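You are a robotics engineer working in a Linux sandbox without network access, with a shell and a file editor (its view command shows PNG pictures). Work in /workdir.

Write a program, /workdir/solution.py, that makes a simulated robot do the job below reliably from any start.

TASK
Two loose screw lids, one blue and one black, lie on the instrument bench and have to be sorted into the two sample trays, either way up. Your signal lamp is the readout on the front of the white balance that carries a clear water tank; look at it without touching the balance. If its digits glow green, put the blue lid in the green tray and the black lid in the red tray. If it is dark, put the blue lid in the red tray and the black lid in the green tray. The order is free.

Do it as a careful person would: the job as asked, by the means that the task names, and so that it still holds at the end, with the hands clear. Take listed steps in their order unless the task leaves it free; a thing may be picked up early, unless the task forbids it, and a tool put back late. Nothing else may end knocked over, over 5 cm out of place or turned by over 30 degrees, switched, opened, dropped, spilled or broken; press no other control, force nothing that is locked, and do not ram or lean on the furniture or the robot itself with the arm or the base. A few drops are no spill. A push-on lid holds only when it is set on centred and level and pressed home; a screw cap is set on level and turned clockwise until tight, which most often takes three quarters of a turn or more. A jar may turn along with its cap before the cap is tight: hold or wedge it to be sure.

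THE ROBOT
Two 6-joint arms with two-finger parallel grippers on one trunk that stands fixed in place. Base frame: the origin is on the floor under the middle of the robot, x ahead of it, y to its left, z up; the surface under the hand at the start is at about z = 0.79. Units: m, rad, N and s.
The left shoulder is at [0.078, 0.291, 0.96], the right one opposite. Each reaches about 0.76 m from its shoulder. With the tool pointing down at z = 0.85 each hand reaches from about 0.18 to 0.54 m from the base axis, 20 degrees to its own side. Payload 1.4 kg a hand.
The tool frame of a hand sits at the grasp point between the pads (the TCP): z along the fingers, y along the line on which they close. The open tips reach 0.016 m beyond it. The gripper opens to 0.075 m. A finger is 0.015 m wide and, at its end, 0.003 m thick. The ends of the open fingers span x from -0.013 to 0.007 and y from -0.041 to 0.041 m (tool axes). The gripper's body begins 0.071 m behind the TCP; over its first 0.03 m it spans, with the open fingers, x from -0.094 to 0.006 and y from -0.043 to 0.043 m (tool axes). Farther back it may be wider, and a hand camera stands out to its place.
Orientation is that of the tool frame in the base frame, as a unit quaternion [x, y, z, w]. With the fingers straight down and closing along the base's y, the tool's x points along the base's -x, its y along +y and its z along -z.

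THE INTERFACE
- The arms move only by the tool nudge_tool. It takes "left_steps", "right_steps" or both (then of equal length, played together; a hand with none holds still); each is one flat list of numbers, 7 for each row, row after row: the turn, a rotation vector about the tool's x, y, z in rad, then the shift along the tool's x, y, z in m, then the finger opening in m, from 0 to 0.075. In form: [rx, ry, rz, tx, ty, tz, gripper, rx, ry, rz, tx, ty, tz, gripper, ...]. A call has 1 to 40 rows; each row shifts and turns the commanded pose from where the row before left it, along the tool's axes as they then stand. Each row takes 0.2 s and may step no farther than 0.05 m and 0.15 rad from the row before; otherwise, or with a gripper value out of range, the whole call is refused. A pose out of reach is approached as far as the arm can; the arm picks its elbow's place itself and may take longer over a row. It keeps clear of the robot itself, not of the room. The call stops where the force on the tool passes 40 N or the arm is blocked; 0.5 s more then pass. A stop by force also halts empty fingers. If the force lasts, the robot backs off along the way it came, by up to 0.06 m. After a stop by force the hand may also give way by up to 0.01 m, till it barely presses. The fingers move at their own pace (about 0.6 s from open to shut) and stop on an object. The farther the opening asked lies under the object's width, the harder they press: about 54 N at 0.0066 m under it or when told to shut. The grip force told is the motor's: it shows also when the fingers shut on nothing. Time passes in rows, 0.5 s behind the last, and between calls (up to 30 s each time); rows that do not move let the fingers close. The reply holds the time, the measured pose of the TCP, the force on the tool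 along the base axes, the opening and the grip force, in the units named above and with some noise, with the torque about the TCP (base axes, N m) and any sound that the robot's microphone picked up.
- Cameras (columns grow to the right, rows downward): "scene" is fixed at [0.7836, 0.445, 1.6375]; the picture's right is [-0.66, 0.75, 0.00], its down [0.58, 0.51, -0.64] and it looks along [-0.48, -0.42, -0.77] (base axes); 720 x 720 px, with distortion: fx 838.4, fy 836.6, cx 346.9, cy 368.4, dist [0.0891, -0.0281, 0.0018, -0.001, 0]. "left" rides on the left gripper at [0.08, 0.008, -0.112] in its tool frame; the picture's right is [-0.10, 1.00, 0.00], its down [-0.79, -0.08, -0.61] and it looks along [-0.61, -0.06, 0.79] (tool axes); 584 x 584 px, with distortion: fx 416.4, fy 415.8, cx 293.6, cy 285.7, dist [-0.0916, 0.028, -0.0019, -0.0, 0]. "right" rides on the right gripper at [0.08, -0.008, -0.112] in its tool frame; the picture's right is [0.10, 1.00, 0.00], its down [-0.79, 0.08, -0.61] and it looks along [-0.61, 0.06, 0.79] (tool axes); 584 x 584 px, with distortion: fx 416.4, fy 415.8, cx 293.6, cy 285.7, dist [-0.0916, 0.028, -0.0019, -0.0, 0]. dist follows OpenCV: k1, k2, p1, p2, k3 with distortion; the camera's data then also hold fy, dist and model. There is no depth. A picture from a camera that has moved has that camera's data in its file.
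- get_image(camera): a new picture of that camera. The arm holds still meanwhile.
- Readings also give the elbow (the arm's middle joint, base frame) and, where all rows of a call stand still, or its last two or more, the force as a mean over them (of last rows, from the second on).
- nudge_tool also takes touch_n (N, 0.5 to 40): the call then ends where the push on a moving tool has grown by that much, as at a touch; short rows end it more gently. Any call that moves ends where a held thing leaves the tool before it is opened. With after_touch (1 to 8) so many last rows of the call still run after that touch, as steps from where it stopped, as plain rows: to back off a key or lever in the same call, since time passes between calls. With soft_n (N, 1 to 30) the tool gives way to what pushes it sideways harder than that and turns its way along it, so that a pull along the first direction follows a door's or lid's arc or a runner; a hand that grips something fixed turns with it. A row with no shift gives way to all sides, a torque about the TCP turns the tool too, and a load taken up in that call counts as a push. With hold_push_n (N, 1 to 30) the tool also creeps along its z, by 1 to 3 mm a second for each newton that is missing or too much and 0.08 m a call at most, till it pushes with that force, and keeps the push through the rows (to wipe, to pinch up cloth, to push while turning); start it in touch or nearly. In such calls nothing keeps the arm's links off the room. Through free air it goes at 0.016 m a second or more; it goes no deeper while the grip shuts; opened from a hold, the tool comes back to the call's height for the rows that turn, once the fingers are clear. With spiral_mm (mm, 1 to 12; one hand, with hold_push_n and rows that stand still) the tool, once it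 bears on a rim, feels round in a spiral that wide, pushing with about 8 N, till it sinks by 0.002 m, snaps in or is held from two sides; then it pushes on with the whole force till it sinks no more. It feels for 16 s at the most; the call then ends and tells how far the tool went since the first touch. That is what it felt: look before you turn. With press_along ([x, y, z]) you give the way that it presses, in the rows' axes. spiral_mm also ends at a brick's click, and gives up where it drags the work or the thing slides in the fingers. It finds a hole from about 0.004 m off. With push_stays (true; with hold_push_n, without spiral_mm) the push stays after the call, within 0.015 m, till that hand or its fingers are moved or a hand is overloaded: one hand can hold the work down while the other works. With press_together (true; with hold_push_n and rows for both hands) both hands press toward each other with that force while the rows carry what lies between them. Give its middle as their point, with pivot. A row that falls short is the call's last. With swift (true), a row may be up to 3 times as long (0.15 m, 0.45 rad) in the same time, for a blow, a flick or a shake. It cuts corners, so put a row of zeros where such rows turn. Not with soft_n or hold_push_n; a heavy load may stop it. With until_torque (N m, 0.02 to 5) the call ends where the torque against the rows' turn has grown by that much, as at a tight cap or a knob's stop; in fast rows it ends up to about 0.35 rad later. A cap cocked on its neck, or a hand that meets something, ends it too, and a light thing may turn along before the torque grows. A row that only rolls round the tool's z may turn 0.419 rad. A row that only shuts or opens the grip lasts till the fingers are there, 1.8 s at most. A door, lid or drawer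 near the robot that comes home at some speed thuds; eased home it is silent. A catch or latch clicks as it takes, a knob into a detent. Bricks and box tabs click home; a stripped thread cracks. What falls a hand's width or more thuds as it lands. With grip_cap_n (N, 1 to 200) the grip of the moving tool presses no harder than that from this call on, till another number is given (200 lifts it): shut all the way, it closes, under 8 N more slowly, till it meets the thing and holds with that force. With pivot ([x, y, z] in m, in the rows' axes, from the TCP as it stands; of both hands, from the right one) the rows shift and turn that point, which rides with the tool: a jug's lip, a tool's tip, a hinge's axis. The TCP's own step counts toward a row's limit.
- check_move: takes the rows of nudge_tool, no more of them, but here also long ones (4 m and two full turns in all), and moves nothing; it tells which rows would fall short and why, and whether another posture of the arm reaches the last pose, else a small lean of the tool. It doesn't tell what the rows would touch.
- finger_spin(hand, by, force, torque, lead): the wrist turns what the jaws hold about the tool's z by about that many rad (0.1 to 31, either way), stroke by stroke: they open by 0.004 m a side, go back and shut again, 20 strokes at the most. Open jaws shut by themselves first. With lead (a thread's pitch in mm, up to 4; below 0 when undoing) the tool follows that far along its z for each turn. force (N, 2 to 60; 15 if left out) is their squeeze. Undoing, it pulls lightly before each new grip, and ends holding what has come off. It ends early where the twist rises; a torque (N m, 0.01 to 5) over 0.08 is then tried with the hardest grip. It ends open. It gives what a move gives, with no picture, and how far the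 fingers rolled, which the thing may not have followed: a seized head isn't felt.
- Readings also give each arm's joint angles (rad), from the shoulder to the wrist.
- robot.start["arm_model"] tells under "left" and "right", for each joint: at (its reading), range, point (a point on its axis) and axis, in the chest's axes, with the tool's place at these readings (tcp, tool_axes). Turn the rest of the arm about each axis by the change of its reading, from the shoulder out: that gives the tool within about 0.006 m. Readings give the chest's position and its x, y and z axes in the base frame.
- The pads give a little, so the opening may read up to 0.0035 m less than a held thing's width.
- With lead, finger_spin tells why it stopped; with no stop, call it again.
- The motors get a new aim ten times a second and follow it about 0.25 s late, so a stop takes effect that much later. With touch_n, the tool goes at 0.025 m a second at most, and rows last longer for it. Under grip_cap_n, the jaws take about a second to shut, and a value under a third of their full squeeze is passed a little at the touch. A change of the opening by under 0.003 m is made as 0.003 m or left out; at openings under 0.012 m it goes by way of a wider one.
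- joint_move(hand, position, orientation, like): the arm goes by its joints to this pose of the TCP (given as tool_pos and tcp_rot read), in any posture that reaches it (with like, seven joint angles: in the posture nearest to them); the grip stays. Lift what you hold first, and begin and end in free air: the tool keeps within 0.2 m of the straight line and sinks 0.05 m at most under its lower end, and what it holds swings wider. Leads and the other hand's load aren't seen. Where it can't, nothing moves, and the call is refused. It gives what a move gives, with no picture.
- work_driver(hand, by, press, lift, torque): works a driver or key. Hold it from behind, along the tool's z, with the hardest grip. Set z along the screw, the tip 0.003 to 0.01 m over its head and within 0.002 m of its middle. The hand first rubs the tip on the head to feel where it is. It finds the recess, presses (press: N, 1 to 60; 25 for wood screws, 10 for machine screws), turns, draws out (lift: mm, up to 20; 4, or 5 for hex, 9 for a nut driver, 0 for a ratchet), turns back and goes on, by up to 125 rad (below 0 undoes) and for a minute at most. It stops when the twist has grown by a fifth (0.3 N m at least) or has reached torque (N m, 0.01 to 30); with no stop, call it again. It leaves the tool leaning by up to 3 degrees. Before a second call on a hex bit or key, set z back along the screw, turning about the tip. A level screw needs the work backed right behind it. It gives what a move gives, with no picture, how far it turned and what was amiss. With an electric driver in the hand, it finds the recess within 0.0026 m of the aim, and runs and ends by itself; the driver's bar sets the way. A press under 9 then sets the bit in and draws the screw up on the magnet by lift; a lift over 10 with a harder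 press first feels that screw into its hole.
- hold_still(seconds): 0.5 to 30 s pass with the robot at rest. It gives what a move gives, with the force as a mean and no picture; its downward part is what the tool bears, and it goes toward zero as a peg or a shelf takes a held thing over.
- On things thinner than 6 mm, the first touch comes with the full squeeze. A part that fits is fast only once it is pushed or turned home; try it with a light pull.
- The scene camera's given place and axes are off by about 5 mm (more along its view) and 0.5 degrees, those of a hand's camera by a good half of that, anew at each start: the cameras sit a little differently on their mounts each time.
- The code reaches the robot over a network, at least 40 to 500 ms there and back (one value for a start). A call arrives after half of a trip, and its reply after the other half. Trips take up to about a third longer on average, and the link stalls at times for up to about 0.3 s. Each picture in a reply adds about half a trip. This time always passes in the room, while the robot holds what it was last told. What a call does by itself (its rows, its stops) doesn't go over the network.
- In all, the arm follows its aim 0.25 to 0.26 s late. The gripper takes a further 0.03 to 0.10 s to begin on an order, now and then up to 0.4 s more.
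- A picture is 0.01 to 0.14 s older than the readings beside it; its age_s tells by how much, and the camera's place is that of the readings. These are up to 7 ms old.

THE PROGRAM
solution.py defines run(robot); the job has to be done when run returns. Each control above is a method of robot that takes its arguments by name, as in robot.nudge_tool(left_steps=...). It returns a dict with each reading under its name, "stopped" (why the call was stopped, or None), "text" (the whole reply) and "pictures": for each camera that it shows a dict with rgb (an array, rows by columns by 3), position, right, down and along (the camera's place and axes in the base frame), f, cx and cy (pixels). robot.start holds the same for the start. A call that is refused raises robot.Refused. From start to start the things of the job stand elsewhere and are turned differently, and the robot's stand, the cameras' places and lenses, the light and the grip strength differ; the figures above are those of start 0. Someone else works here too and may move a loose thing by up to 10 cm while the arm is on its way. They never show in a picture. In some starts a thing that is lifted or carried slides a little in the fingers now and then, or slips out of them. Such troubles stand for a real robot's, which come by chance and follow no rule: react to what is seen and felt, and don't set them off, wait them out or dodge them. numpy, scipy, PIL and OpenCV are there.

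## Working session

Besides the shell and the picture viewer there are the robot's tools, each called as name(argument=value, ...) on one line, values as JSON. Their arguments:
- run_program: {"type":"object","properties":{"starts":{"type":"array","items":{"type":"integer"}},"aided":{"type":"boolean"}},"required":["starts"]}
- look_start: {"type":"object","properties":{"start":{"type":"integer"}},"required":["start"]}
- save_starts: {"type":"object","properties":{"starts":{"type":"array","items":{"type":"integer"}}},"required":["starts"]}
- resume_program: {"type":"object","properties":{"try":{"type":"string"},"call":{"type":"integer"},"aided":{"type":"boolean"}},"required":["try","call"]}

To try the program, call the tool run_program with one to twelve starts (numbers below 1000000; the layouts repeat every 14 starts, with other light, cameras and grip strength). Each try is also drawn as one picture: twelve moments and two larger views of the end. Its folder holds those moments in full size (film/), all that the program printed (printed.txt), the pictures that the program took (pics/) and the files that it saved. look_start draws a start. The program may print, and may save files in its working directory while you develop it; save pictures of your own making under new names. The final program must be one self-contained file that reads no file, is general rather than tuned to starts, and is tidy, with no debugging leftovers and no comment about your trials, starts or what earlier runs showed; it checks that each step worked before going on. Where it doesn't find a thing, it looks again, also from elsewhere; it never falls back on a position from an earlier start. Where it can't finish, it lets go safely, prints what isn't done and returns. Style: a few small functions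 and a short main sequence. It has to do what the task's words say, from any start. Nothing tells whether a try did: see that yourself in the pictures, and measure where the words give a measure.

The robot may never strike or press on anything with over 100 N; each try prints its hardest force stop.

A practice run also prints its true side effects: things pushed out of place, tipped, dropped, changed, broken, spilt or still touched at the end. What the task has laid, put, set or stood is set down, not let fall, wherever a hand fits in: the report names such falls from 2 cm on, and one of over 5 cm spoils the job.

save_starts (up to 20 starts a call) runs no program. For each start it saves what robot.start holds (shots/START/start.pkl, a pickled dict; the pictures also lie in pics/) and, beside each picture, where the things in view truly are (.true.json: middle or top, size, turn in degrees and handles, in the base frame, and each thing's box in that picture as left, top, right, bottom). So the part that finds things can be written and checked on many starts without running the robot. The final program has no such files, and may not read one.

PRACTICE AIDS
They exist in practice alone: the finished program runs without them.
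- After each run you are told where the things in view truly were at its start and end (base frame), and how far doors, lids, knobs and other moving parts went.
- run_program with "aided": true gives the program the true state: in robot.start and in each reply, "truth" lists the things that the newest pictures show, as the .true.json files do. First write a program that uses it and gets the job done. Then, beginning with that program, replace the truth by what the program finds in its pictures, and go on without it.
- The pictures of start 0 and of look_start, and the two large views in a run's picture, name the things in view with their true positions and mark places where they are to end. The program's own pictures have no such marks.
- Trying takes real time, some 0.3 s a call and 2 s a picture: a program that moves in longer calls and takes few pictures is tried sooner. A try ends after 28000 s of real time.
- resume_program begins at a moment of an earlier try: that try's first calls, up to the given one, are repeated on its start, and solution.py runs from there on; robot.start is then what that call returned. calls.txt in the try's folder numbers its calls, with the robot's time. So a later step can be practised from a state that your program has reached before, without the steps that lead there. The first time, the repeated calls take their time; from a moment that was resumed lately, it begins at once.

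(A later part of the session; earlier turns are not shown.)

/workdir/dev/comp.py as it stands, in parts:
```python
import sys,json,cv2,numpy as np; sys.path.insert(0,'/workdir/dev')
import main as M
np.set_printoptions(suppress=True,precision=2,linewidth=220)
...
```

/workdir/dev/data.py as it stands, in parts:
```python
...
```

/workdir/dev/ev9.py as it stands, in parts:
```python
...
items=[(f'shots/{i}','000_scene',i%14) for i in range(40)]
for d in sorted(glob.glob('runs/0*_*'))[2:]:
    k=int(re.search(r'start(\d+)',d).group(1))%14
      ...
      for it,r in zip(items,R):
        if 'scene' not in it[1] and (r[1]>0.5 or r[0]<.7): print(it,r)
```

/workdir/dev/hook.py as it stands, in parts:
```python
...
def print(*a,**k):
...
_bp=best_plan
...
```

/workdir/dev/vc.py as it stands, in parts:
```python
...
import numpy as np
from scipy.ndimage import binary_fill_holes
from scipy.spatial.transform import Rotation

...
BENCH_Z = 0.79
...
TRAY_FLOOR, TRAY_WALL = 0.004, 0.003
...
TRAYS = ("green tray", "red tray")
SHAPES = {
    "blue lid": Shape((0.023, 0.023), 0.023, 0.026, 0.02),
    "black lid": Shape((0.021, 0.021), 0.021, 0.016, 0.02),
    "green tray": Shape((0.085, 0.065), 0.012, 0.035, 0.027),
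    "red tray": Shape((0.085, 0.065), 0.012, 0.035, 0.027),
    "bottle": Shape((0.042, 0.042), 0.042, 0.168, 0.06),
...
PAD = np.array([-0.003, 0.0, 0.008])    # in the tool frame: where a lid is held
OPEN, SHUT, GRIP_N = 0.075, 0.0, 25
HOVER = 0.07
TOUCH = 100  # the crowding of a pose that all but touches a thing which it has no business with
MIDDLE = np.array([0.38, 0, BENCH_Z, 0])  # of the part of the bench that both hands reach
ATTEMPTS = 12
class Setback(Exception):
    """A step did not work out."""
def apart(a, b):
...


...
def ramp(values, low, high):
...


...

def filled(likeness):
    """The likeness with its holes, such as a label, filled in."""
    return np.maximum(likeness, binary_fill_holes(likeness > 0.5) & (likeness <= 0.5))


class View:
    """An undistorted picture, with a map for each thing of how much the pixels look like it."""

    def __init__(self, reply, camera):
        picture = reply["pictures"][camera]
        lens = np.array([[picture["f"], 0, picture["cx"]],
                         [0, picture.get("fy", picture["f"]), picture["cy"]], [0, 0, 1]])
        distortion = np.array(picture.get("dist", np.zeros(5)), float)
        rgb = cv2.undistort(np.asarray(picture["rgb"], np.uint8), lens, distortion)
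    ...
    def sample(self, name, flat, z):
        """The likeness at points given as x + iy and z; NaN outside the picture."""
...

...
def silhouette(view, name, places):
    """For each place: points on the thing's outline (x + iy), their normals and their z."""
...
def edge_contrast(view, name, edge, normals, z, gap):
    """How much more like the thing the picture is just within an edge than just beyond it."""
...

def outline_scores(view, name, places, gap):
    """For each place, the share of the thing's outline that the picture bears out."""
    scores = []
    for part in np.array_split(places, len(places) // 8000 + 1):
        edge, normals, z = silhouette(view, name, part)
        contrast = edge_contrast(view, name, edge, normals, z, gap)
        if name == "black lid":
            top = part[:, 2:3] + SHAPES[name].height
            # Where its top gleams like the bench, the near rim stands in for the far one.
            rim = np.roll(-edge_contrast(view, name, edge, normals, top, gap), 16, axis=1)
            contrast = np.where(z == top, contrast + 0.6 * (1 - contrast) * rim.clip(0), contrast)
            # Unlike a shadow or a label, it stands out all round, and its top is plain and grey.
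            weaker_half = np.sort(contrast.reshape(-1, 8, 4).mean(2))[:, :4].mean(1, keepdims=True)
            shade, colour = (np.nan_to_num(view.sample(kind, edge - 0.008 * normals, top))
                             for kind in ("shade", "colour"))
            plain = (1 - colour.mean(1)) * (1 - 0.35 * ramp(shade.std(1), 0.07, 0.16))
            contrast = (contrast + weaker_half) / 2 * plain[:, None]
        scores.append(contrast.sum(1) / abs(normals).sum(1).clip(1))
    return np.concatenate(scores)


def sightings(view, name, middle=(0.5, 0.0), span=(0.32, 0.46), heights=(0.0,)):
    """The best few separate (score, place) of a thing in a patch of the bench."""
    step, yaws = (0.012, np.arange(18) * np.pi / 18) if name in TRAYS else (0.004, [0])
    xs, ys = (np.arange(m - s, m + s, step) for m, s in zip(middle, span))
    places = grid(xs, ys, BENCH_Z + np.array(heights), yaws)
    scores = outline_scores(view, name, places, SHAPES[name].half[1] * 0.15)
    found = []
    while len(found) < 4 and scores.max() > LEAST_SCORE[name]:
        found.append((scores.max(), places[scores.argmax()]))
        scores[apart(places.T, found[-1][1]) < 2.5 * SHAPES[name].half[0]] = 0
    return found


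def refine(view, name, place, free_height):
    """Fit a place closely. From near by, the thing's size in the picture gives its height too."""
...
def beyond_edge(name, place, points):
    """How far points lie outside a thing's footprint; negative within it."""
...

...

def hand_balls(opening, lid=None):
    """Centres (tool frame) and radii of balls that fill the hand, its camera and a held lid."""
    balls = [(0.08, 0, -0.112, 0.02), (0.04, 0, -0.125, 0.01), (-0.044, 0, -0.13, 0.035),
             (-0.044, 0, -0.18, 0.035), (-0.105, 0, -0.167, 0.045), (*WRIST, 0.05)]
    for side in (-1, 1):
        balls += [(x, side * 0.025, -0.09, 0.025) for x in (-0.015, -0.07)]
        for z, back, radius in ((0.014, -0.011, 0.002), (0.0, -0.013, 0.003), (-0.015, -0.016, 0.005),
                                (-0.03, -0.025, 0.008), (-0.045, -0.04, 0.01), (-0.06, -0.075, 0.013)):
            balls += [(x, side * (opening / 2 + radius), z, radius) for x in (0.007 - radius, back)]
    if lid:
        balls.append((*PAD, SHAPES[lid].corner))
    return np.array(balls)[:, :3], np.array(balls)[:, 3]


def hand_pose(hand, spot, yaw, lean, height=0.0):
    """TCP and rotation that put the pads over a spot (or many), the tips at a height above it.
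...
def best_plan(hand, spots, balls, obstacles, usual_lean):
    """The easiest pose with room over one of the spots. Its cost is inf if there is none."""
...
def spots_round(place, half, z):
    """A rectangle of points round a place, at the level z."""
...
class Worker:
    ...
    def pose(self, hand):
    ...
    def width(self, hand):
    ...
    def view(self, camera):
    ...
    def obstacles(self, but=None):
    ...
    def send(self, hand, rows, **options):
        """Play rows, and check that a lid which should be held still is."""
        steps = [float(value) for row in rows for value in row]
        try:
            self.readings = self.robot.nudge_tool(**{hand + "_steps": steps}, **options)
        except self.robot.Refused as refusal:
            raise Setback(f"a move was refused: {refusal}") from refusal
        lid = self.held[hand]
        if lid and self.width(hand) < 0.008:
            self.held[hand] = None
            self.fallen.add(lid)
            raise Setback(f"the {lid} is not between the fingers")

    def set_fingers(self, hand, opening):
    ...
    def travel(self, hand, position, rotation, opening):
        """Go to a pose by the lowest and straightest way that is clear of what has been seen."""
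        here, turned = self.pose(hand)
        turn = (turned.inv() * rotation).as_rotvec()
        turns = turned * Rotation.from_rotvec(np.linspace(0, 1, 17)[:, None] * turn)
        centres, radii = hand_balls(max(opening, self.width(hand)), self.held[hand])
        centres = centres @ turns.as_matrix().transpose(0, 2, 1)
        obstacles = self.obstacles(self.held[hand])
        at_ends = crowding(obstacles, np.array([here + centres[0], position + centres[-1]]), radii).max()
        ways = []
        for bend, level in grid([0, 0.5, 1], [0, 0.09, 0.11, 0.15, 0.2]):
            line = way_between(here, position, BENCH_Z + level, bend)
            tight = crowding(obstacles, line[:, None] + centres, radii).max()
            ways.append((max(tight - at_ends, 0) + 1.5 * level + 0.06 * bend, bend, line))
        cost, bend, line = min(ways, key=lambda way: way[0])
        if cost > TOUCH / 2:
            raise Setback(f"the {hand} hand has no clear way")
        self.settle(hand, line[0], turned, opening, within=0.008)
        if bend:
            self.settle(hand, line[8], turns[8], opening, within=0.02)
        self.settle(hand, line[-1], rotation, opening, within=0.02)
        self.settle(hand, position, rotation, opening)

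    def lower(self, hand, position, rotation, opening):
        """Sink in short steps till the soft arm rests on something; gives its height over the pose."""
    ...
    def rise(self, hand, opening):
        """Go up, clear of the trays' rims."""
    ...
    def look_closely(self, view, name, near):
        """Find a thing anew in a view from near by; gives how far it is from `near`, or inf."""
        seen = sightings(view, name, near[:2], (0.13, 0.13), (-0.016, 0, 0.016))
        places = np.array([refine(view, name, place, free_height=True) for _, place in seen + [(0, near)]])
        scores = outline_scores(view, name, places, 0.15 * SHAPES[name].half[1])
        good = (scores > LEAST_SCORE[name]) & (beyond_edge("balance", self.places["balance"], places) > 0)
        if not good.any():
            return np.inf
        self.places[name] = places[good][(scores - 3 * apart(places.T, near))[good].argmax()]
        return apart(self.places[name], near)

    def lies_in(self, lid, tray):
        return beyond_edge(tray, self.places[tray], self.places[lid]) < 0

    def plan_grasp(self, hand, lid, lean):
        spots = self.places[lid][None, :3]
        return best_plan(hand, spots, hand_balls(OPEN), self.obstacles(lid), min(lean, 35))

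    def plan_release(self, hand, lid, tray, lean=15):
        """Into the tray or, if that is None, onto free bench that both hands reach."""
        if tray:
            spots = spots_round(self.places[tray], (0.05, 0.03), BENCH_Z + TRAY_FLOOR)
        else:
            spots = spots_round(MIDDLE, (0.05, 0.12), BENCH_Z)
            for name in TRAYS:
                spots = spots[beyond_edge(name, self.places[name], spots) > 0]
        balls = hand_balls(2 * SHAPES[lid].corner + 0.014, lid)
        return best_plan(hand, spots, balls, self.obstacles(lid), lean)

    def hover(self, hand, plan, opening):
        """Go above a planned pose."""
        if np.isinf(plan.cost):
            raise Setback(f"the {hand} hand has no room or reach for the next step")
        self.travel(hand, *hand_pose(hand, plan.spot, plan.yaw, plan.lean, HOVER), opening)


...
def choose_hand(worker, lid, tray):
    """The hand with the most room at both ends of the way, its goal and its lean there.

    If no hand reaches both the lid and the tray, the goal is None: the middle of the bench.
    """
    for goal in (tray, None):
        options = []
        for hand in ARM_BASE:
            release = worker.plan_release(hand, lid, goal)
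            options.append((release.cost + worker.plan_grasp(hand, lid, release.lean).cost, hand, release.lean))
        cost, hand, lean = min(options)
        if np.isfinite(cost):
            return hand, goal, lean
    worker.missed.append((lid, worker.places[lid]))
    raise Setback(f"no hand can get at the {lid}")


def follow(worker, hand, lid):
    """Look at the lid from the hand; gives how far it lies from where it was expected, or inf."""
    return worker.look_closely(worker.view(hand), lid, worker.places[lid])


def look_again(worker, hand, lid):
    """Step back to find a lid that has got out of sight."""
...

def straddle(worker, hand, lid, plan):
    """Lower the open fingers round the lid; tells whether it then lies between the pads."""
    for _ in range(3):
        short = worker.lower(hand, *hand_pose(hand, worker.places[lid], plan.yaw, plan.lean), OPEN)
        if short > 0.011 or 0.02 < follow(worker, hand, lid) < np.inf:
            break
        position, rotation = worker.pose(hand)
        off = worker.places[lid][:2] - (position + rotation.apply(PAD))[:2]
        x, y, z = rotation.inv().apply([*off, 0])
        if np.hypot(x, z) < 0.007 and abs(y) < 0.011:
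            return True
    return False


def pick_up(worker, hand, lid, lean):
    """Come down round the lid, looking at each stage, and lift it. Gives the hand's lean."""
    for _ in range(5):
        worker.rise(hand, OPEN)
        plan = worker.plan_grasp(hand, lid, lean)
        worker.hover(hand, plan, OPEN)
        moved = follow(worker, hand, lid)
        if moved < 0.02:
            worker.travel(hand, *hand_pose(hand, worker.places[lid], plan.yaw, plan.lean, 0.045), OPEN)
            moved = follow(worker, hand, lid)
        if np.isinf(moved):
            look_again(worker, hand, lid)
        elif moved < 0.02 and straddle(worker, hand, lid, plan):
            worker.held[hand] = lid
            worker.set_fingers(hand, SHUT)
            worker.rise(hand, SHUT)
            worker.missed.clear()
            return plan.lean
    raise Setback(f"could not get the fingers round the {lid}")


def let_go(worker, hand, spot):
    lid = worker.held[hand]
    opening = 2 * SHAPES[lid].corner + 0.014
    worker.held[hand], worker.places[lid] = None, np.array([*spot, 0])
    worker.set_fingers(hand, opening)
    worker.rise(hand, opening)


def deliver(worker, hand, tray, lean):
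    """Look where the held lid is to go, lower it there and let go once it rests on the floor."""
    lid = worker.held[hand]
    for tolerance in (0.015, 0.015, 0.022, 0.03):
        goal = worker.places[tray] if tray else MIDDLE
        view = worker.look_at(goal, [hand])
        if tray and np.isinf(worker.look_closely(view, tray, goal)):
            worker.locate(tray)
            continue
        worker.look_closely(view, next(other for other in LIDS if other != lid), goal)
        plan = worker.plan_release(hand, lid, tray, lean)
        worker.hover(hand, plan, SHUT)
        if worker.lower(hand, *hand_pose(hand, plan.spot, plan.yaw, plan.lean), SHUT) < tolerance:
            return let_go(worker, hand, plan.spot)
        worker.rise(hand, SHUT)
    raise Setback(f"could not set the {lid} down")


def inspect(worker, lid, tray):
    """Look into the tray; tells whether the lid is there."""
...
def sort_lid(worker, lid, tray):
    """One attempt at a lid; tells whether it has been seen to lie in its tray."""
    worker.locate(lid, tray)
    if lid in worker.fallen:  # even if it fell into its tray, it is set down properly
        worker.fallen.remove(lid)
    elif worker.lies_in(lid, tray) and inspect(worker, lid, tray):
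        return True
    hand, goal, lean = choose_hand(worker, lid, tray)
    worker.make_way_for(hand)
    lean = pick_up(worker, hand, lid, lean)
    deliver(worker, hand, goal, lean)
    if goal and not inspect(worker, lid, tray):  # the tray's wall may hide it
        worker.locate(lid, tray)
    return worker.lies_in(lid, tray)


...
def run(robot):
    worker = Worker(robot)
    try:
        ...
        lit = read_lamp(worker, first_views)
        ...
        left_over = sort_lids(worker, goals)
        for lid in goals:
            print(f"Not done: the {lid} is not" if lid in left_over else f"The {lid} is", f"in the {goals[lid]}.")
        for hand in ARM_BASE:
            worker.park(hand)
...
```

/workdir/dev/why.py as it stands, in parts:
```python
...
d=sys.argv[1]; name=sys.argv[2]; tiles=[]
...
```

```bash
cd /workdir; for m in main_v4 vb; do for k in blue black; do echo $m $k; python dev/ev10.py $m $k; done; done; python dev/show10.py vb tray 008_start10:028_right 009_start35:071_left 010_start20:028_left
```

```text
main_v4 blue
198 missed 0 err rms [10.5 15.6  8.9] z range [-23.3 -20.8 -11.8  10.4  16.   23. ]
008_start10 117_right blue lid True [39.8 49.4 -5.9]
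008_start10 124_right blue lid True [ 34.1  44.1 -11.8]
008_start10 130_right blue lid True [19.8 53.5 -8.9]
008_start10 150_right blue lid True [27.5 61.6 -6.8]
008_start10 156_right blue lid True [ 35.7  43.7 -13.1]
008_start10 178_right blue lid True [29.8 63.4 -8.8]
008_start10 185_right blue lid True [ 36.1  43.5 -12.5]
008_start10 193_right blue lid True [ 1.3 24.3 19.6]
008_start10 200_right blue lid True [13.1 57.   0. ]
008_start10 216_right blue lid True [40.  50.4 -8.5]
008_start10 221_right blue lid True [ 35.8  43.6 -13. ]
008_start10 228_right blue lid True [20.  53.7 -8.8]
008_start10 242_right blue lid True [40.9 50.5 -7.9]
008_start10 248_right blue lid True [ 35.3  43.6 -12.8]
010_start19 046_right blue lid False [16.4 28.4 -1.7]
010_start39 046_right blue lid False [10.2 26.2 -2.2]
011_start26 020_left blue lid False [ -6.1 -22.1   4. ]
014_start41 044_right blue lid False [ 22.6   5.3 -10.3]
015_start41 069_right blue lid False [21.9  5.  -9.9]
main_v4 black
242 missed 18 err rms [5.9 7.9 7.6] z range [-22.8 -17.1 -12.8   6.3  10.6  15.8]
008_start10 108_left black lid False [nan nan nan]
009_start25 148_left black lid False [10.3 24.1 -8.8]
009_start25 372_left black lid False [  4.2  34.8 -20.7]
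010_start20 051_right black lid False [nan nan nan]
010_start20 061_right black lid False [nan nan nan]
010_start39 085_left black lid False [ 33.6  -6.7 -22.8]
011_start22 032_left black lid False [nan nan nan]
011_start23 036_left black lid False [nan nan nan]
013_start29 124_right black lid False [ 3.1 22.1  9.9]
013_start32 114_right black lid False [nan nan nan]
013_start32 134_right black lid False [nan nan nan]
015_start38 040_right black lid False [nan nan nan]
015_start38 166_left black lid True [nan nan nan]
015_start38 169_left black lid True [nan nan nan]
015_start38 184_left black lid True [nan nan nan]
015_start38 189_left black lid True [nan nan nan]
015_start41 161_left black lid True [nan nan nan]
015_start41 164_left black lid True [nan nan nan]
015_start41 166_left black lid True [nan nan nan]
015_start41 312_left black lid True [nan nan nan]
015_start41 315_left black lid True [nan nan nan]
015_start41 317_left black lid True [nan nan nan]
vb blue
198 missed 0 err rms [10.2 13.9  9.7] z range [-31.4 -21.  -11.9  11.8  24.4  25.2]
008_start10 117_right blue lid True [ 59.3  63.6 -24. ]
008_start10 124_right blue lid True [ 20.7  56.1 -10.4]
008_start10 130_right blue lid True [ 34.4  42.7 -12.2]
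008_start10 156_right blue lid True [ 33.6  42.5 -10.9]
008_start10 185_right blue lid True [ 36.6  44.  -13.4]
008_start10 193_right blue lid True [ 19.5  53.4 -16. ]
008_start10 200_right blue lid True [13.1 57.   0. ]
008_start10 221_right blue lid True [ 35.8  43.7 -13.2]
008_start10 228_right blue lid True [ 35.9  43.8 -13.7]
008_start10 248_right blue lid True [ 36.   44.  -13.8]
010_start19 046_right blue lid False [16.4 28.4 -1.7]
010_start39 046_right blue lid False [10.2 26.2 -2.2]
011_start26 020_left blue lid False [ -6.1 -22.1   4. ]
014_start41 044_right blue lid False [ 22.6   5.3 -10.3]
015_start41 069_right blue lid False [21.7  4.9 -9.7]
vb black
242 missed 17 err rms [6.2 7.6 7.9] z range [-33.5 -22.  -10.4   6.2  12.1  15.9]
008_start10 108_left black lid False [nan nan nan]
009_start25 148_left black lid False [10.5 24.6 -9. ]
009_start25 372_left black lid False [  4.2  35.9 -21.5]
010_start16 068_right black lid False [nan nan nan]
010_start20 051_right black lid False [nan nan nan]
010_start20 061_right black lid False [nan nan nan]
010_start39 085_left black lid False [ 52.6 -13.8 -33.5]
011_start22 032_left black lid False [nan nan nan]
011_start23 036_left black lid False [nan nan nan]
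013_start32 114_right black lid False [nan nan nan]
013_start32 134_right black lid False [nan nan nan]
015_start38 040_right black lid False [nan nan nan]
015_start38 169_left black lid True [nan nan nan]
015_start38 189_left black lid True [nan nan nan]
015_start41 161_left black lid True [nan nan nan]
015_start41 164_left black lid True [nan nan nan]
015_start41 166_left black lid True [nan nan nan]
015_start41 312_left black lid True [nan nan nan]
015_start41 315_left black lid True [nan nan nan]
015_start41 317_left black lid True [nan nan nan]
009_start35:071_left [ 27. -13. -19.] [0.54801524]
010_start20:028_left [ 21.   8. -29.] [0.5625]
```

View /workdir/dev/m1.png

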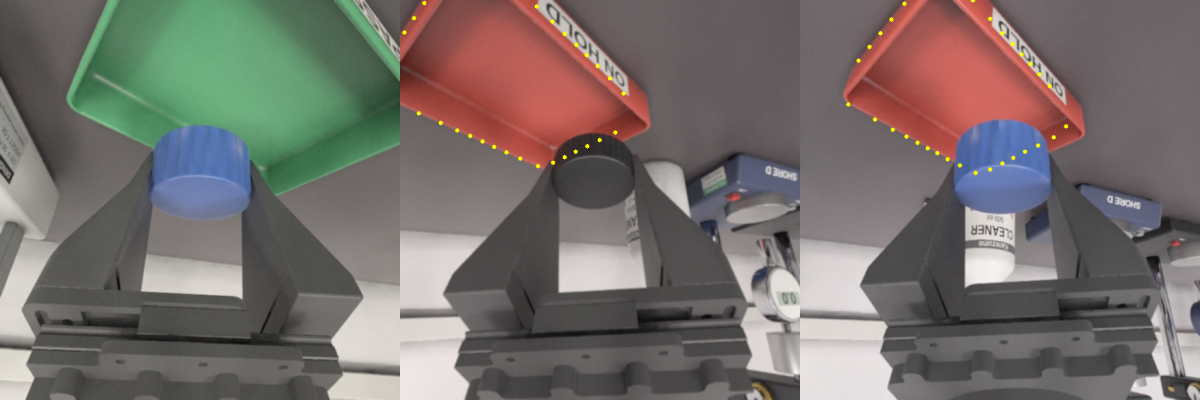

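```bash
cd /workdir; python - <<'E'
s=open('dev/vc.py').read()
s=s.replace("from scipy.ndimage import binary_fill_holes\n","")
a=s.index("def filled("); b=s.index("class View:")
s=s[:a]+s[b:]
open('dev/vc.py','w').write(s)
old='''            plain = (1 - colour.mean(1)) * (1 - 0.35 * ramp(shade.std(1), 0.07, 0.16))
'''
new='''            around = np.nan_to_num(view.sample("shade", edge + 2 * gap * normals, z))
            hollow = ramp(np.sort(around)[:, 4] - shade.max(1), 0.05, 0.25)
            plain = (1 - colour.mean(1)) * (1 - 0.35 * ramp(shade.std(1), 0.07, 0.16) * (1 - hollow))
'''
open('dev/va.py','w').write(s.replace(old,new))
E
sed -i "s/for d in sorted(glob.glob('runs\/0\*_\*'))\[2:\]:/for d in sorted(glob.glob('runs\/0*_*'))[2::2]:/" dev/ev9.py
for m in vc va; do echo $m; python dev/ev9.py $m; python dev/ev8.py $m black | head -4; done; sed 's/import main as M/import va as M/' dev/comp.py > dev/comp2.py; python dev/comp2.py runs/015_start38 0.395,0.051 157_scene 158_right 159_left 162_left 166_left 169_left 177_left | grep -v "^  "
```

```text
vc
scene true [0.18 0.66 0.67 0.7  0.72 0.74 0.74 0.75 0.75 0.75 0.75 0.77 0.77 0.78] 
   false [0.72 0.64 0.64 0.63 0.6  0.59 0.59 0.59 0.56 0.56 0.54 0.54 0.53 0.53] inverted 1 / 67
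hand true [0.52 0.57 0.66 0.76 0.77 0.81 0.85 0.87 0.88 0.89 0.89 0.9  0.91 0.93] 
   false [0.5  0.45 0.45 0.44 0.43 0.43 0.42 0.42 0.41 0.41 0.41 0.41 0.4  0.4 ] inverted 0 / 54
250 true [0.12 0.12 0.21 0.23 0.23 0.25 0.26 0.32 0.57 0.62 0.62 0.66 0.67 0.67] 
false [0.99 0.97 0.84 0.74 0.74 0.7  0.65 0.54 0.52 0.51] 
err rms [6.7  9.25 7.63]
008_start10 108_left [  0.12   0.16   0.18  17.44 -34.76 -12.41]
va
scene true [0.18 0.66 0.67 0.7  0.72 0.74 0.74 0.75 0.75 0.75 0.75 0.77 0.77 0.78] 
   false [0.98 0.72 0.7  0.66 0.64 0.63 0.61 0.6  0.59 0.59 0.56 0.56 0.54 0.54] inverted 2 / 67
hand true [0.52 0.57 0.66 0.76 0.77 0.81 0.85 0.87 0.88 0.89 0.89 0.9  0.91 0.93] 
   false [0.5  0.45 0.45 0.44 0.43 0.43 0.42 0.42 0.41 0.41 0.41 0.41 0.4  0.4 ] inverted 0 / 54
250 true [0.12 0.12 0.21 0.23 0.25 0.28 0.31 0.32 0.57 0.62 0.62 0.66 0.67 0.67] 
false [0.99 0.97 0.84 0.74 0.74 0.7  0.65 0.54 0.52 0.51] 
err rms [6.64 9.03 7.52]
008_start10 108_left [  0.12   0.16   0.18  17.44 -34.76 -12.41]
157_scene 0.65 [0.4  0.05]
158_right 1.0 [0.43 0.07]
159_left 0.38 [0.4  0.02]
162_left 0.89 [0.4  0.06]
166_left 0.5 [0.4  0.06]
169_left 0.35 [0.4  0.04]
177_left 1.0 [0.4  0.06]
```

```bash
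cd /workdir; sed -i "s/if 'scene' not in it\[1\] and (r\[1\]>0.5 or r\[0\]<.7): print(it,r)/if r[1]>0.6: print(it,r)/" dev/ev9.py; python dev/ev9.py va v | tail -8
```

```text
('shots/5', '000_scene', 5) [0.99 0.63 0.27 0.04]
('shots/13', '000_scene', 13) [ 0.98  0.72  0.38 -0.25]
('shots/14', '000_scene', 0) [0.78 0.61 0.24 0.34]
('shots/18', '000_scene', 4) [0.8  0.98 0.38 0.23]
('shots/20', '000_scene', 6) [ 0.96  0.66  0.28 -0.41]
('shots/22', '000_scene', 8) [0.98 0.64 0.52 0.21]
('shots/37', '000_scene', 9) [0.96 0.7  0.55 0.14]
('runs/010_start21', '003_scene', 7) [ 0.96  0.6   0.26 -0.14]
```

```bash
cd /workdir; sed 's/import main as M/import va as M/' dev/why.py > dev/why2.py; python dev/why2.py shots/18 "black lid" 000_scene; cp dev/m1.png dev/m2.png;  python dev/why2.py shots/37 "black lid" 000_scene; cp dev/m1.png dev/m3.png; python dev/why2.py shots/22 "black lid" 000_scene; python -c "
import cv2,numpy as np
cv2.imwrite('dev/m1.png',np.hstack([cv2.imread('dev/m%d.png'%i) for i in (2,3,1)]))"
```

```text
000_scene 0.98 [0.376 0.232 0.79  0.   ]
000_scene 0.8 [ 0.352 -0.04   0.79   0.   ]
000_scene 0.51 [ 0.196 -0.404  0.79   0.   ]
000_scene 0.96 [ 0.396 -0.044  0.79   0.   ]
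000_scene 0.7 [0.552 0.144 0.79  0.   ]
000_scene 0.98 [0.384 0.004 0.79  0.   ]
000_scene 0.64 [0.516 0.208 0.79  0.   ]
000_scene 0.54 [0.38 0.42 0.79 0.  ]
000_scene 0.52 [0.216 0.076 0.79  0.   ]
```

View /workdir/dev/m1.png

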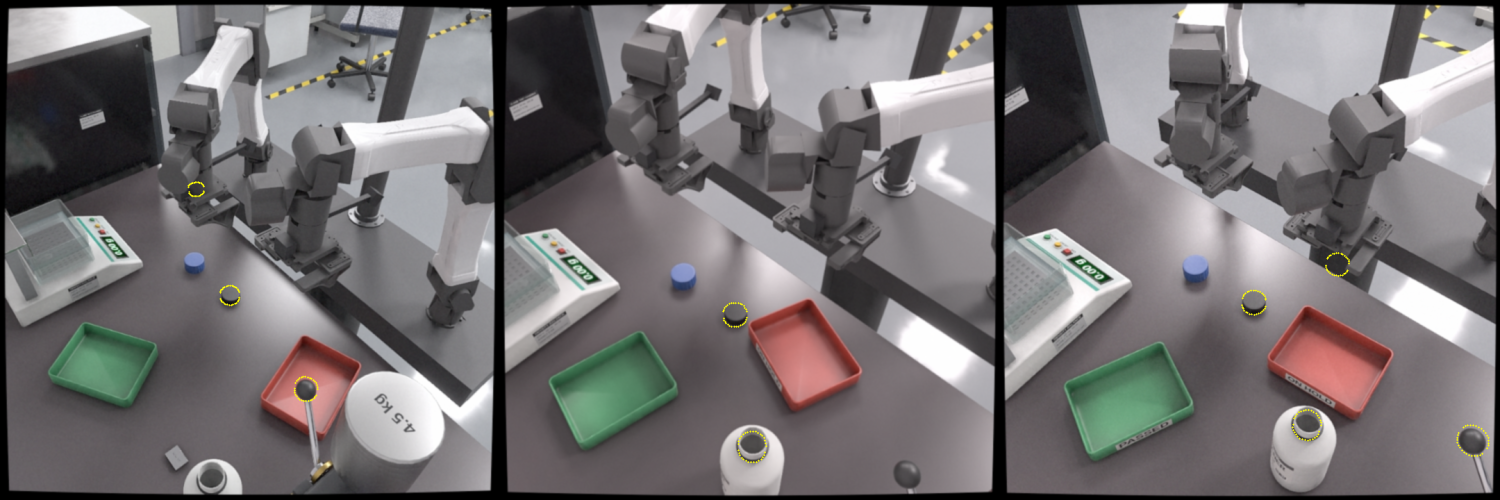

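```bash
cd /workdir; python - <<'E'
s=open('dev/vc.py').read()
old='''            plain = (1 - colour.mean(1)) * (1 - 0.35 * ramp(shade.std(1), 0.07, 0.16))
'''
open('dev/vb.py','w').write(s.replace(old,old.replace("0.35 *","0.35 * (view.camera == 'scene') *")))
s=open('dev/va.py').read()
open('dev/va.py','w').write(s.replace("(1 - hollow))","(1 - hollow * (view.camera != 'scene')))"))
E
sed -i "s/\[2::2\]/[2:]/" dev/ev9.py; for m in vc va vb; do echo $m; python dev/ev9.py $m | tail -2; python dev/ev8.py $m black | head -2; done
```

```text
vc
hand true [0.51 0.52 0.53 0.55 0.57 0.66 0.76 0.76 0.77 0.78 0.8  0.81 0.81 0.81] 
   false [0.5  0.5  0.5  0.48 0.48 0.45 0.45 0.45 0.45 0.44 0.44 0.44 0.44 0.43] inverted 0 / 108
250 true [0.12 0.12 0.21 0.23 0.23 0.25 0.26 0.32 0.57 0.62 0.62 0.66 0.67 0.67] 
false [0.99 0.97 0.84 0.74 0.74 0.7  0.65 0.54 0.52 0.51] 
va
hand true [0.51 0.52 0.53 0.55 0.57 0.66 0.76 0.76 0.77 0.78 0.8  0.81 0.81 0.81] 
   false [0.5  0.5  0.5  0.48 0.48 0.45 0.45 0.45 0.45 0.44 0.44 0.44 0.44 0.43] inverted 0 / 108
250 true [0.12 0.12 0.21 0.23 0.25 0.28 0.31 0.32 0.57 0.62 0.62 0.66 0.67 0.67] 
false [0.99 0.97 0.84 0.74 0.74 0.7  0.65 0.54 0.52 0.51] 
vb
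hand true [0.51 0.52 0.53 0.55 0.57 0.66 0.76 0.76 0.77 0.78 0.8  0.81 0.81 0.81] 
   false [0.64 0.62 0.6  0.53 0.52 0.52 0.52 0.52 0.52 0.5  0.5  0.5  0.5  0.49] inverted 0 / 108
250 true [0.12 0.18 0.28 0.32 0.34 0.36 0.36 0.49 0.57 0.62 0.62 0.66 0.67 0.67] 
false [0.99 0.97 0.84 0.74 0.74 0.7  0.65 0.6  0.56 0.52] 
```

```bash
cd /workdir; python - <<'E'
s=open('dev/vc.py').read()
def rep(old,new,count=1):
    global s
    assert s.count(old)==count,(old,s.count(old))
    s=s.replace(old,new)
a=s.index("def outline_scores("); b=s.index("def sightings(")
s=s[:a]+'''def black_lid_contrast(view, edge, normals, z, gap):
    """The edge contrast of a thing with no colour of its own, weighed by further signs of it."""
    top = z.min(1, keepdims=True) + SHAPES["black lid"].height
    contrast = edge_contrast(view, "black lid", edge, normals, z, gap)
    # Where its top gleams like the bench, the near rim stands in for the far one.
    rim = np.roll(-edge_contrast(view, "black lid", edge, normals, top, gap), 16, axis=1)
    contrast = np.where(z == top, contrast + 0.6 * (1 - contrast) * rim.clip(0), contrast)
    # Unlike a shadow or a label, it stands out all round, and its top is plain and grey.
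    weaker_half = np.sort(contrast.reshape(-1, 8, 4).mean(2))[:, :4].mean(1, keepdims=True)
    shade, colour = (np.nan_to_num(view.sample(kind, edge - 0.008 * normals, top))
                     for kind in ("shade", "colour"))
    uneven = ramp(shade.std(1), 0.07, 0.16)
    if view.camera != "scene":  # from near by, a dark hollow passes too: the lid upside down
        around = np.sort(np.nan_to_num(view.sample("shade", edge + 2 * gap * normals, z)))
        uneven *= 1 - ramp(around[:, 4] - shade.max(1), 0.05, 0.25)
    return (contrast + weaker_half) / 2 * ((1 - colour.mean(1)) * (1 - 0.35 * uneven))[:, None]


def outline_scores(view, name, places, gap=None):
    """For each place, the share of the thing's outline that the picture bears out."""
    scores, gap = [], gap or 0.15 * SHAPES[name].half[1]
    for part in np.array_split(places, len(places) // 8000 + 1):
        edge, normals, z = silhouette(view, name, part)
        contrast = (black_lid_contrast(view, edge, normals, z, gap) if name == "black lid"
                    else edge_contrast(view, name, edge, normals, z, gap))
        scores.append(contrast.sum(1) / abs(normals).sum(1).clip(1))
    return np.concatenate(scores)


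'''+s[b:]
rep("outline_scores(view, name, places, SHAPES[name].half[1] * 0.15)","outline_scores(view, name, places)")
rep("outline_scores(view, name, places, 0.15 * SHAPES[name].half[1])","outline_scores(view, name, places)")
rep('''OPEN, SHUT, GRIP_N = 0.075, 0.0, 25
''','''OPEN, SHUT, GRIP_N = 0.075, 0.0, 25
EMPTY_GRIP = 0.008
WIDEST_GRIP = {"blue lid": 0.0478, "black lid": 0.0422}  # with nothing but the lid between the pads
''')
rep("self.width(hand) < 0.008","self.width(hand) < EMPTY_GRIP")
rep('''        seen = sightings(view, name, near[:2], (0.13, 0.13), (-0.016, 0, 0.016))
        places = np.array([refine(view, name, place, free_height=True) for _, place in seen + [(0, near)]])
''','''        seen = [place for _, place in sightings(view, name, near[:2], (0.13, 0.13), (-0.016, 0, 0.016))]
        places = np.array([refine(view, name, place, free_height=True) for place in [near, *seen]])
''')
rep('''        return beyond_edge(tray, self.places[tray], self.places[lid]) < 0

    def plan_grasp(self, hand, lid, lean):
        spots = self.places[lid][None, :3]
        return best_plan(hand, spots, hand_balls(OPEN), self.obstacles(lid), min(lean, 35))
''','''        return beyond_edge(tray, self.places[tray], self.places[lid]) < -0.018

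    def walls_beside(self, lid):
        """The trays that have a wall within the open fingers' span of the lid."""
        return [tray for tray in TRAYS if tray in self.places
                and abs(beyond_edge(tray, self.places[tray], self.places[lid])) < 0.06]

    def plan_grasp(self, hand, lid, lean):
        """With room for the fingers on their whole way from open to shut on the lid."""
        balls = hand_balls(*np.linspace(2 * SHAPES[lid].corner, OPEN, 4))
        spots = np.array([[*self.places[lid][:2], BENCH_Z]])
        plan = best_plan(hand, spots, balls, self.obstacles(lid), min(lean, 35))
        return plan._replace(spot=self.places[lid][:3])
''')
rep('''def hand_balls(opening, lid=None):''','''def hand_balls(*openings, lid=None):''')
rep('''            balls += [(x, side * (opening / 2 + radius), z, radius) for x in (0.007 - radius, back)]
''','''            balls += [(x, side * (opening / 2 + radius), z, radius)
                      for x in (0.007 - radius, back) for opening in openings]
''')
rep("hand_balls(max(opening, self.width(hand)), self.held[hand])","hand_balls(max(opening, self.width(hand)), lid=self.held[hand])")
rep("hand_balls(2 * SHAPES[lid].corner + 0.014, lid)","hand_balls(2 * SHAPES[lid].corner + 0.014, lid=lid)")
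rep('''    def hover(self, hand, plan, opening):''','''    def hover(self, hand, plan, opening, height=HOVER):''')
rep("plan.yaw, plan.lean, HOVER), opening)","plan.yaw, plan.lean, height), opening)")
rep('''            options.append((release.cost + worker.plan_grasp(hand, lid, release.lean).cost, hand, release.lean))
''','''            grasp = worker.plan_grasp(hand, lid, release.lean)
            options.append((grasp.cost + release.cost, hand, release.lean))
''')
rep('''    return worker.look_closely(worker.view(hand), lid, worker.places[lid])
''','''    view = worker.view(hand)
    moved = worker.look_closely(view, lid, worker.places[lid])
    for tray in worker.walls_beside(lid):  # the same picture tells best how they lie to each other
        x, y, _, yaw = worker.places[tray]
        worker.places[tray] = refine(view, tray, np.array([x, y, worker.places[lid][2], yaw]), False)
    return moved
''')
a=s.index("def straddle("); b=s.index("def let_go(")
s=s[:a]+'''def straddle(worker, hand, lid, plan):
    """Lower the open fingers round the lid; tells whether it then lies between the pads."""
    worker.hover(hand, plan, OPEN, height=0.045)
    if 0.02 < follow(worker, hand, lid) < np.inf:
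        return False
    for _ in range(3):
        short = worker.lower(hand, *hand_pose(hand, worker.places[lid], plan.yaw, plan.lean), OPEN)
        if short > 0.011 or 0.02 < follow(worker, hand, lid) < np.inf:
            break
        position, rotation = worker.pose(hand)
        off = worker.places[lid][:2] - (position + rotation.apply(PAD))[:2]
        x, y, z = rotation.inv().apply([*off, 0])
        if np.hypot(x, z) < 0.007 and abs(y) < 0.011:
            return True
    return False


def grip(worker, hand, lid):
    """Shut the fingers; tells whether they hold the lid, and no tray's wall along with it."""
    worker.set_fingers(hand, SHUT)
    if EMPTY_GRIP < worker.width(hand) < (WIDEST_GRIP[lid] if worker.walls_beside(lid) else OPEN):
        worker.held[hand] = lid
        return True
    worker.set_fingers(hand, OPEN)
    return False


def pick_up(worker, hand, lid, lean):
    """Come down round the lid, looking at each stage, and lift it. Gives the hand's lean."""
    for _ in range(5):
        worker.rise(hand, OPEN)
        worker.hover(hand, worker.plan_grasp(hand, lid, lean), OPEN)
        moved = follow(worker, hand, lid)
        plan = worker.plan_grasp(hand, lid, lean)
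        if np.isinf(moved):
            look_again(worker, hand, lid)
        elif moved < 0.02 and straddle(worker, hand, lid, plan) and grip(worker, hand, lid):
            worker.rise(hand, SHUT)
            worker.missed.clear()
            return plan.lean
    raise Setback(f"could not get the fingers round the {lid}")


'''+s[b:]
rep('''    for tolerance in (0.015, 0.015, 0.022, 0.03):
''','''    for tolerance in (0.015, 0.019, 0.023, 0.027, 0.031):
''')
rep('''        if tray and np.isinf(worker.look_closely(view, tray, goal)):
''','''        if tray and worker.look_closely(view, tray, goal) > 2 * tolerance:
''')
rep('''    elif worker.lies_in(lid, tray) and inspect(worker, lid, tray):
''','''    elif apart(worker.places[lid], worker.places[tray]) < 0.09 and inspect(worker, lid, tray):
''')
rep('''        for lid in goals:
            print(f"Not done: the {lid} is not" if lid in left_over else f"The {lid} is", f"in the {goals[lid]}.")
''','''        for lid, tray in goals.items():
            print(f"Not done: the {lid} is not" if lid in left_over else f"The {lid} is", f"in the {tray}.")
''')
open('dev/main.py','w').write(s)
E
awk 'length>110{print FILENAME": "FNR}' dev/main.py; python dev/ev10.py main tray; python dev/ev10.py main black | head -1
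cat > dev/wall.py <<'E'
# test of the recovery: each lid is first set down beside a tray's wall, inside or outside
_done=set(); _dl=deliver; _rng3=None
def deliver(w,hand,tray,lean):
    global _rng3
    if _rng3 is None: _rng3=np.random.default_rng(7+int(np.asarray(w.robot.start['pictures']['scene']['rgb'],int).sum()))
    lid=w.held[hand]
    if lid not in _done and tray:
        _done.add(lid); r=SHAPES[lid].corner
        for _ in range(400):
            t=TRAYS[_rng3.integers(2)]; inside=_rng3.random()<0.4; gap=_rng3.uniform(0.004,0.014)
            spots=spots_round(w.places[t],(0.12,0.1),BENCH_Z+TRAY_FLOOR*inside)
            spots[:,:2]+=_rng3.uniform(-.005,.005,2)
            e=beyond_edge(t,w.places[t],spots); spots=spots[abs(e-(-(r+gap+.003) if inside else r+gap))<0.002]
            if not len(spots): continue
            spot=spots[_rng3.integers(len(spots))]
            if spot[0]<0.3: continue
            plan=_bp(hand,spot[None],hand_balls(2*r+0.014,2*r),w.obstacles(lid),15)
            if plan.cost<9: break
        else: return _dl(w,hand,tray,lean)
        w.hover(hand,plan,SHUT); w.lower(hand,*hand_pose(hand,plan.spot,plan.yaw,plan.lean),SHUT); let_go(w,hand,plan.spot)
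        print('TEST: set',lid,'inside' if inside else 'outside',t,np.round(spot,3),'gap %.0f'%(gap*1000)); w.fallen.add(lid)
        raise Setback('test')
    return _dl(w,hand,tray,lean)
E
cat dev/main.py dev/hook.py dev/wall.py > solution.py; python -c "import solution"
```

```text
164 missed 1 err rms [ 8.6  7.2 12.2] z range [-29.7 -26.8 -16.1  10.2  26.9  28.8]
008_start10 028_right green tray False [nan nan nan]
009_start35 071_left red tray False [ 26.3 -13.8 -18.6]
009_start35 096_left red tray False [ 26.4   1.6 -13.9]
010_start20 028_left red tray False [ 20.9   7.6 -29.4]
011_start20 091_left green tray False [ 23.7  -5.1 -25.6]
011_start23 079_right green tray False [18.5 18.1 -3.1]
015_start38 101_right green tray False [12.4 18.6 20.7]
242 missed 17 err rms [6.2 7.7 7.9] z range [-33.5 -22.  -10.2   6.7  12.1  15.9]
```

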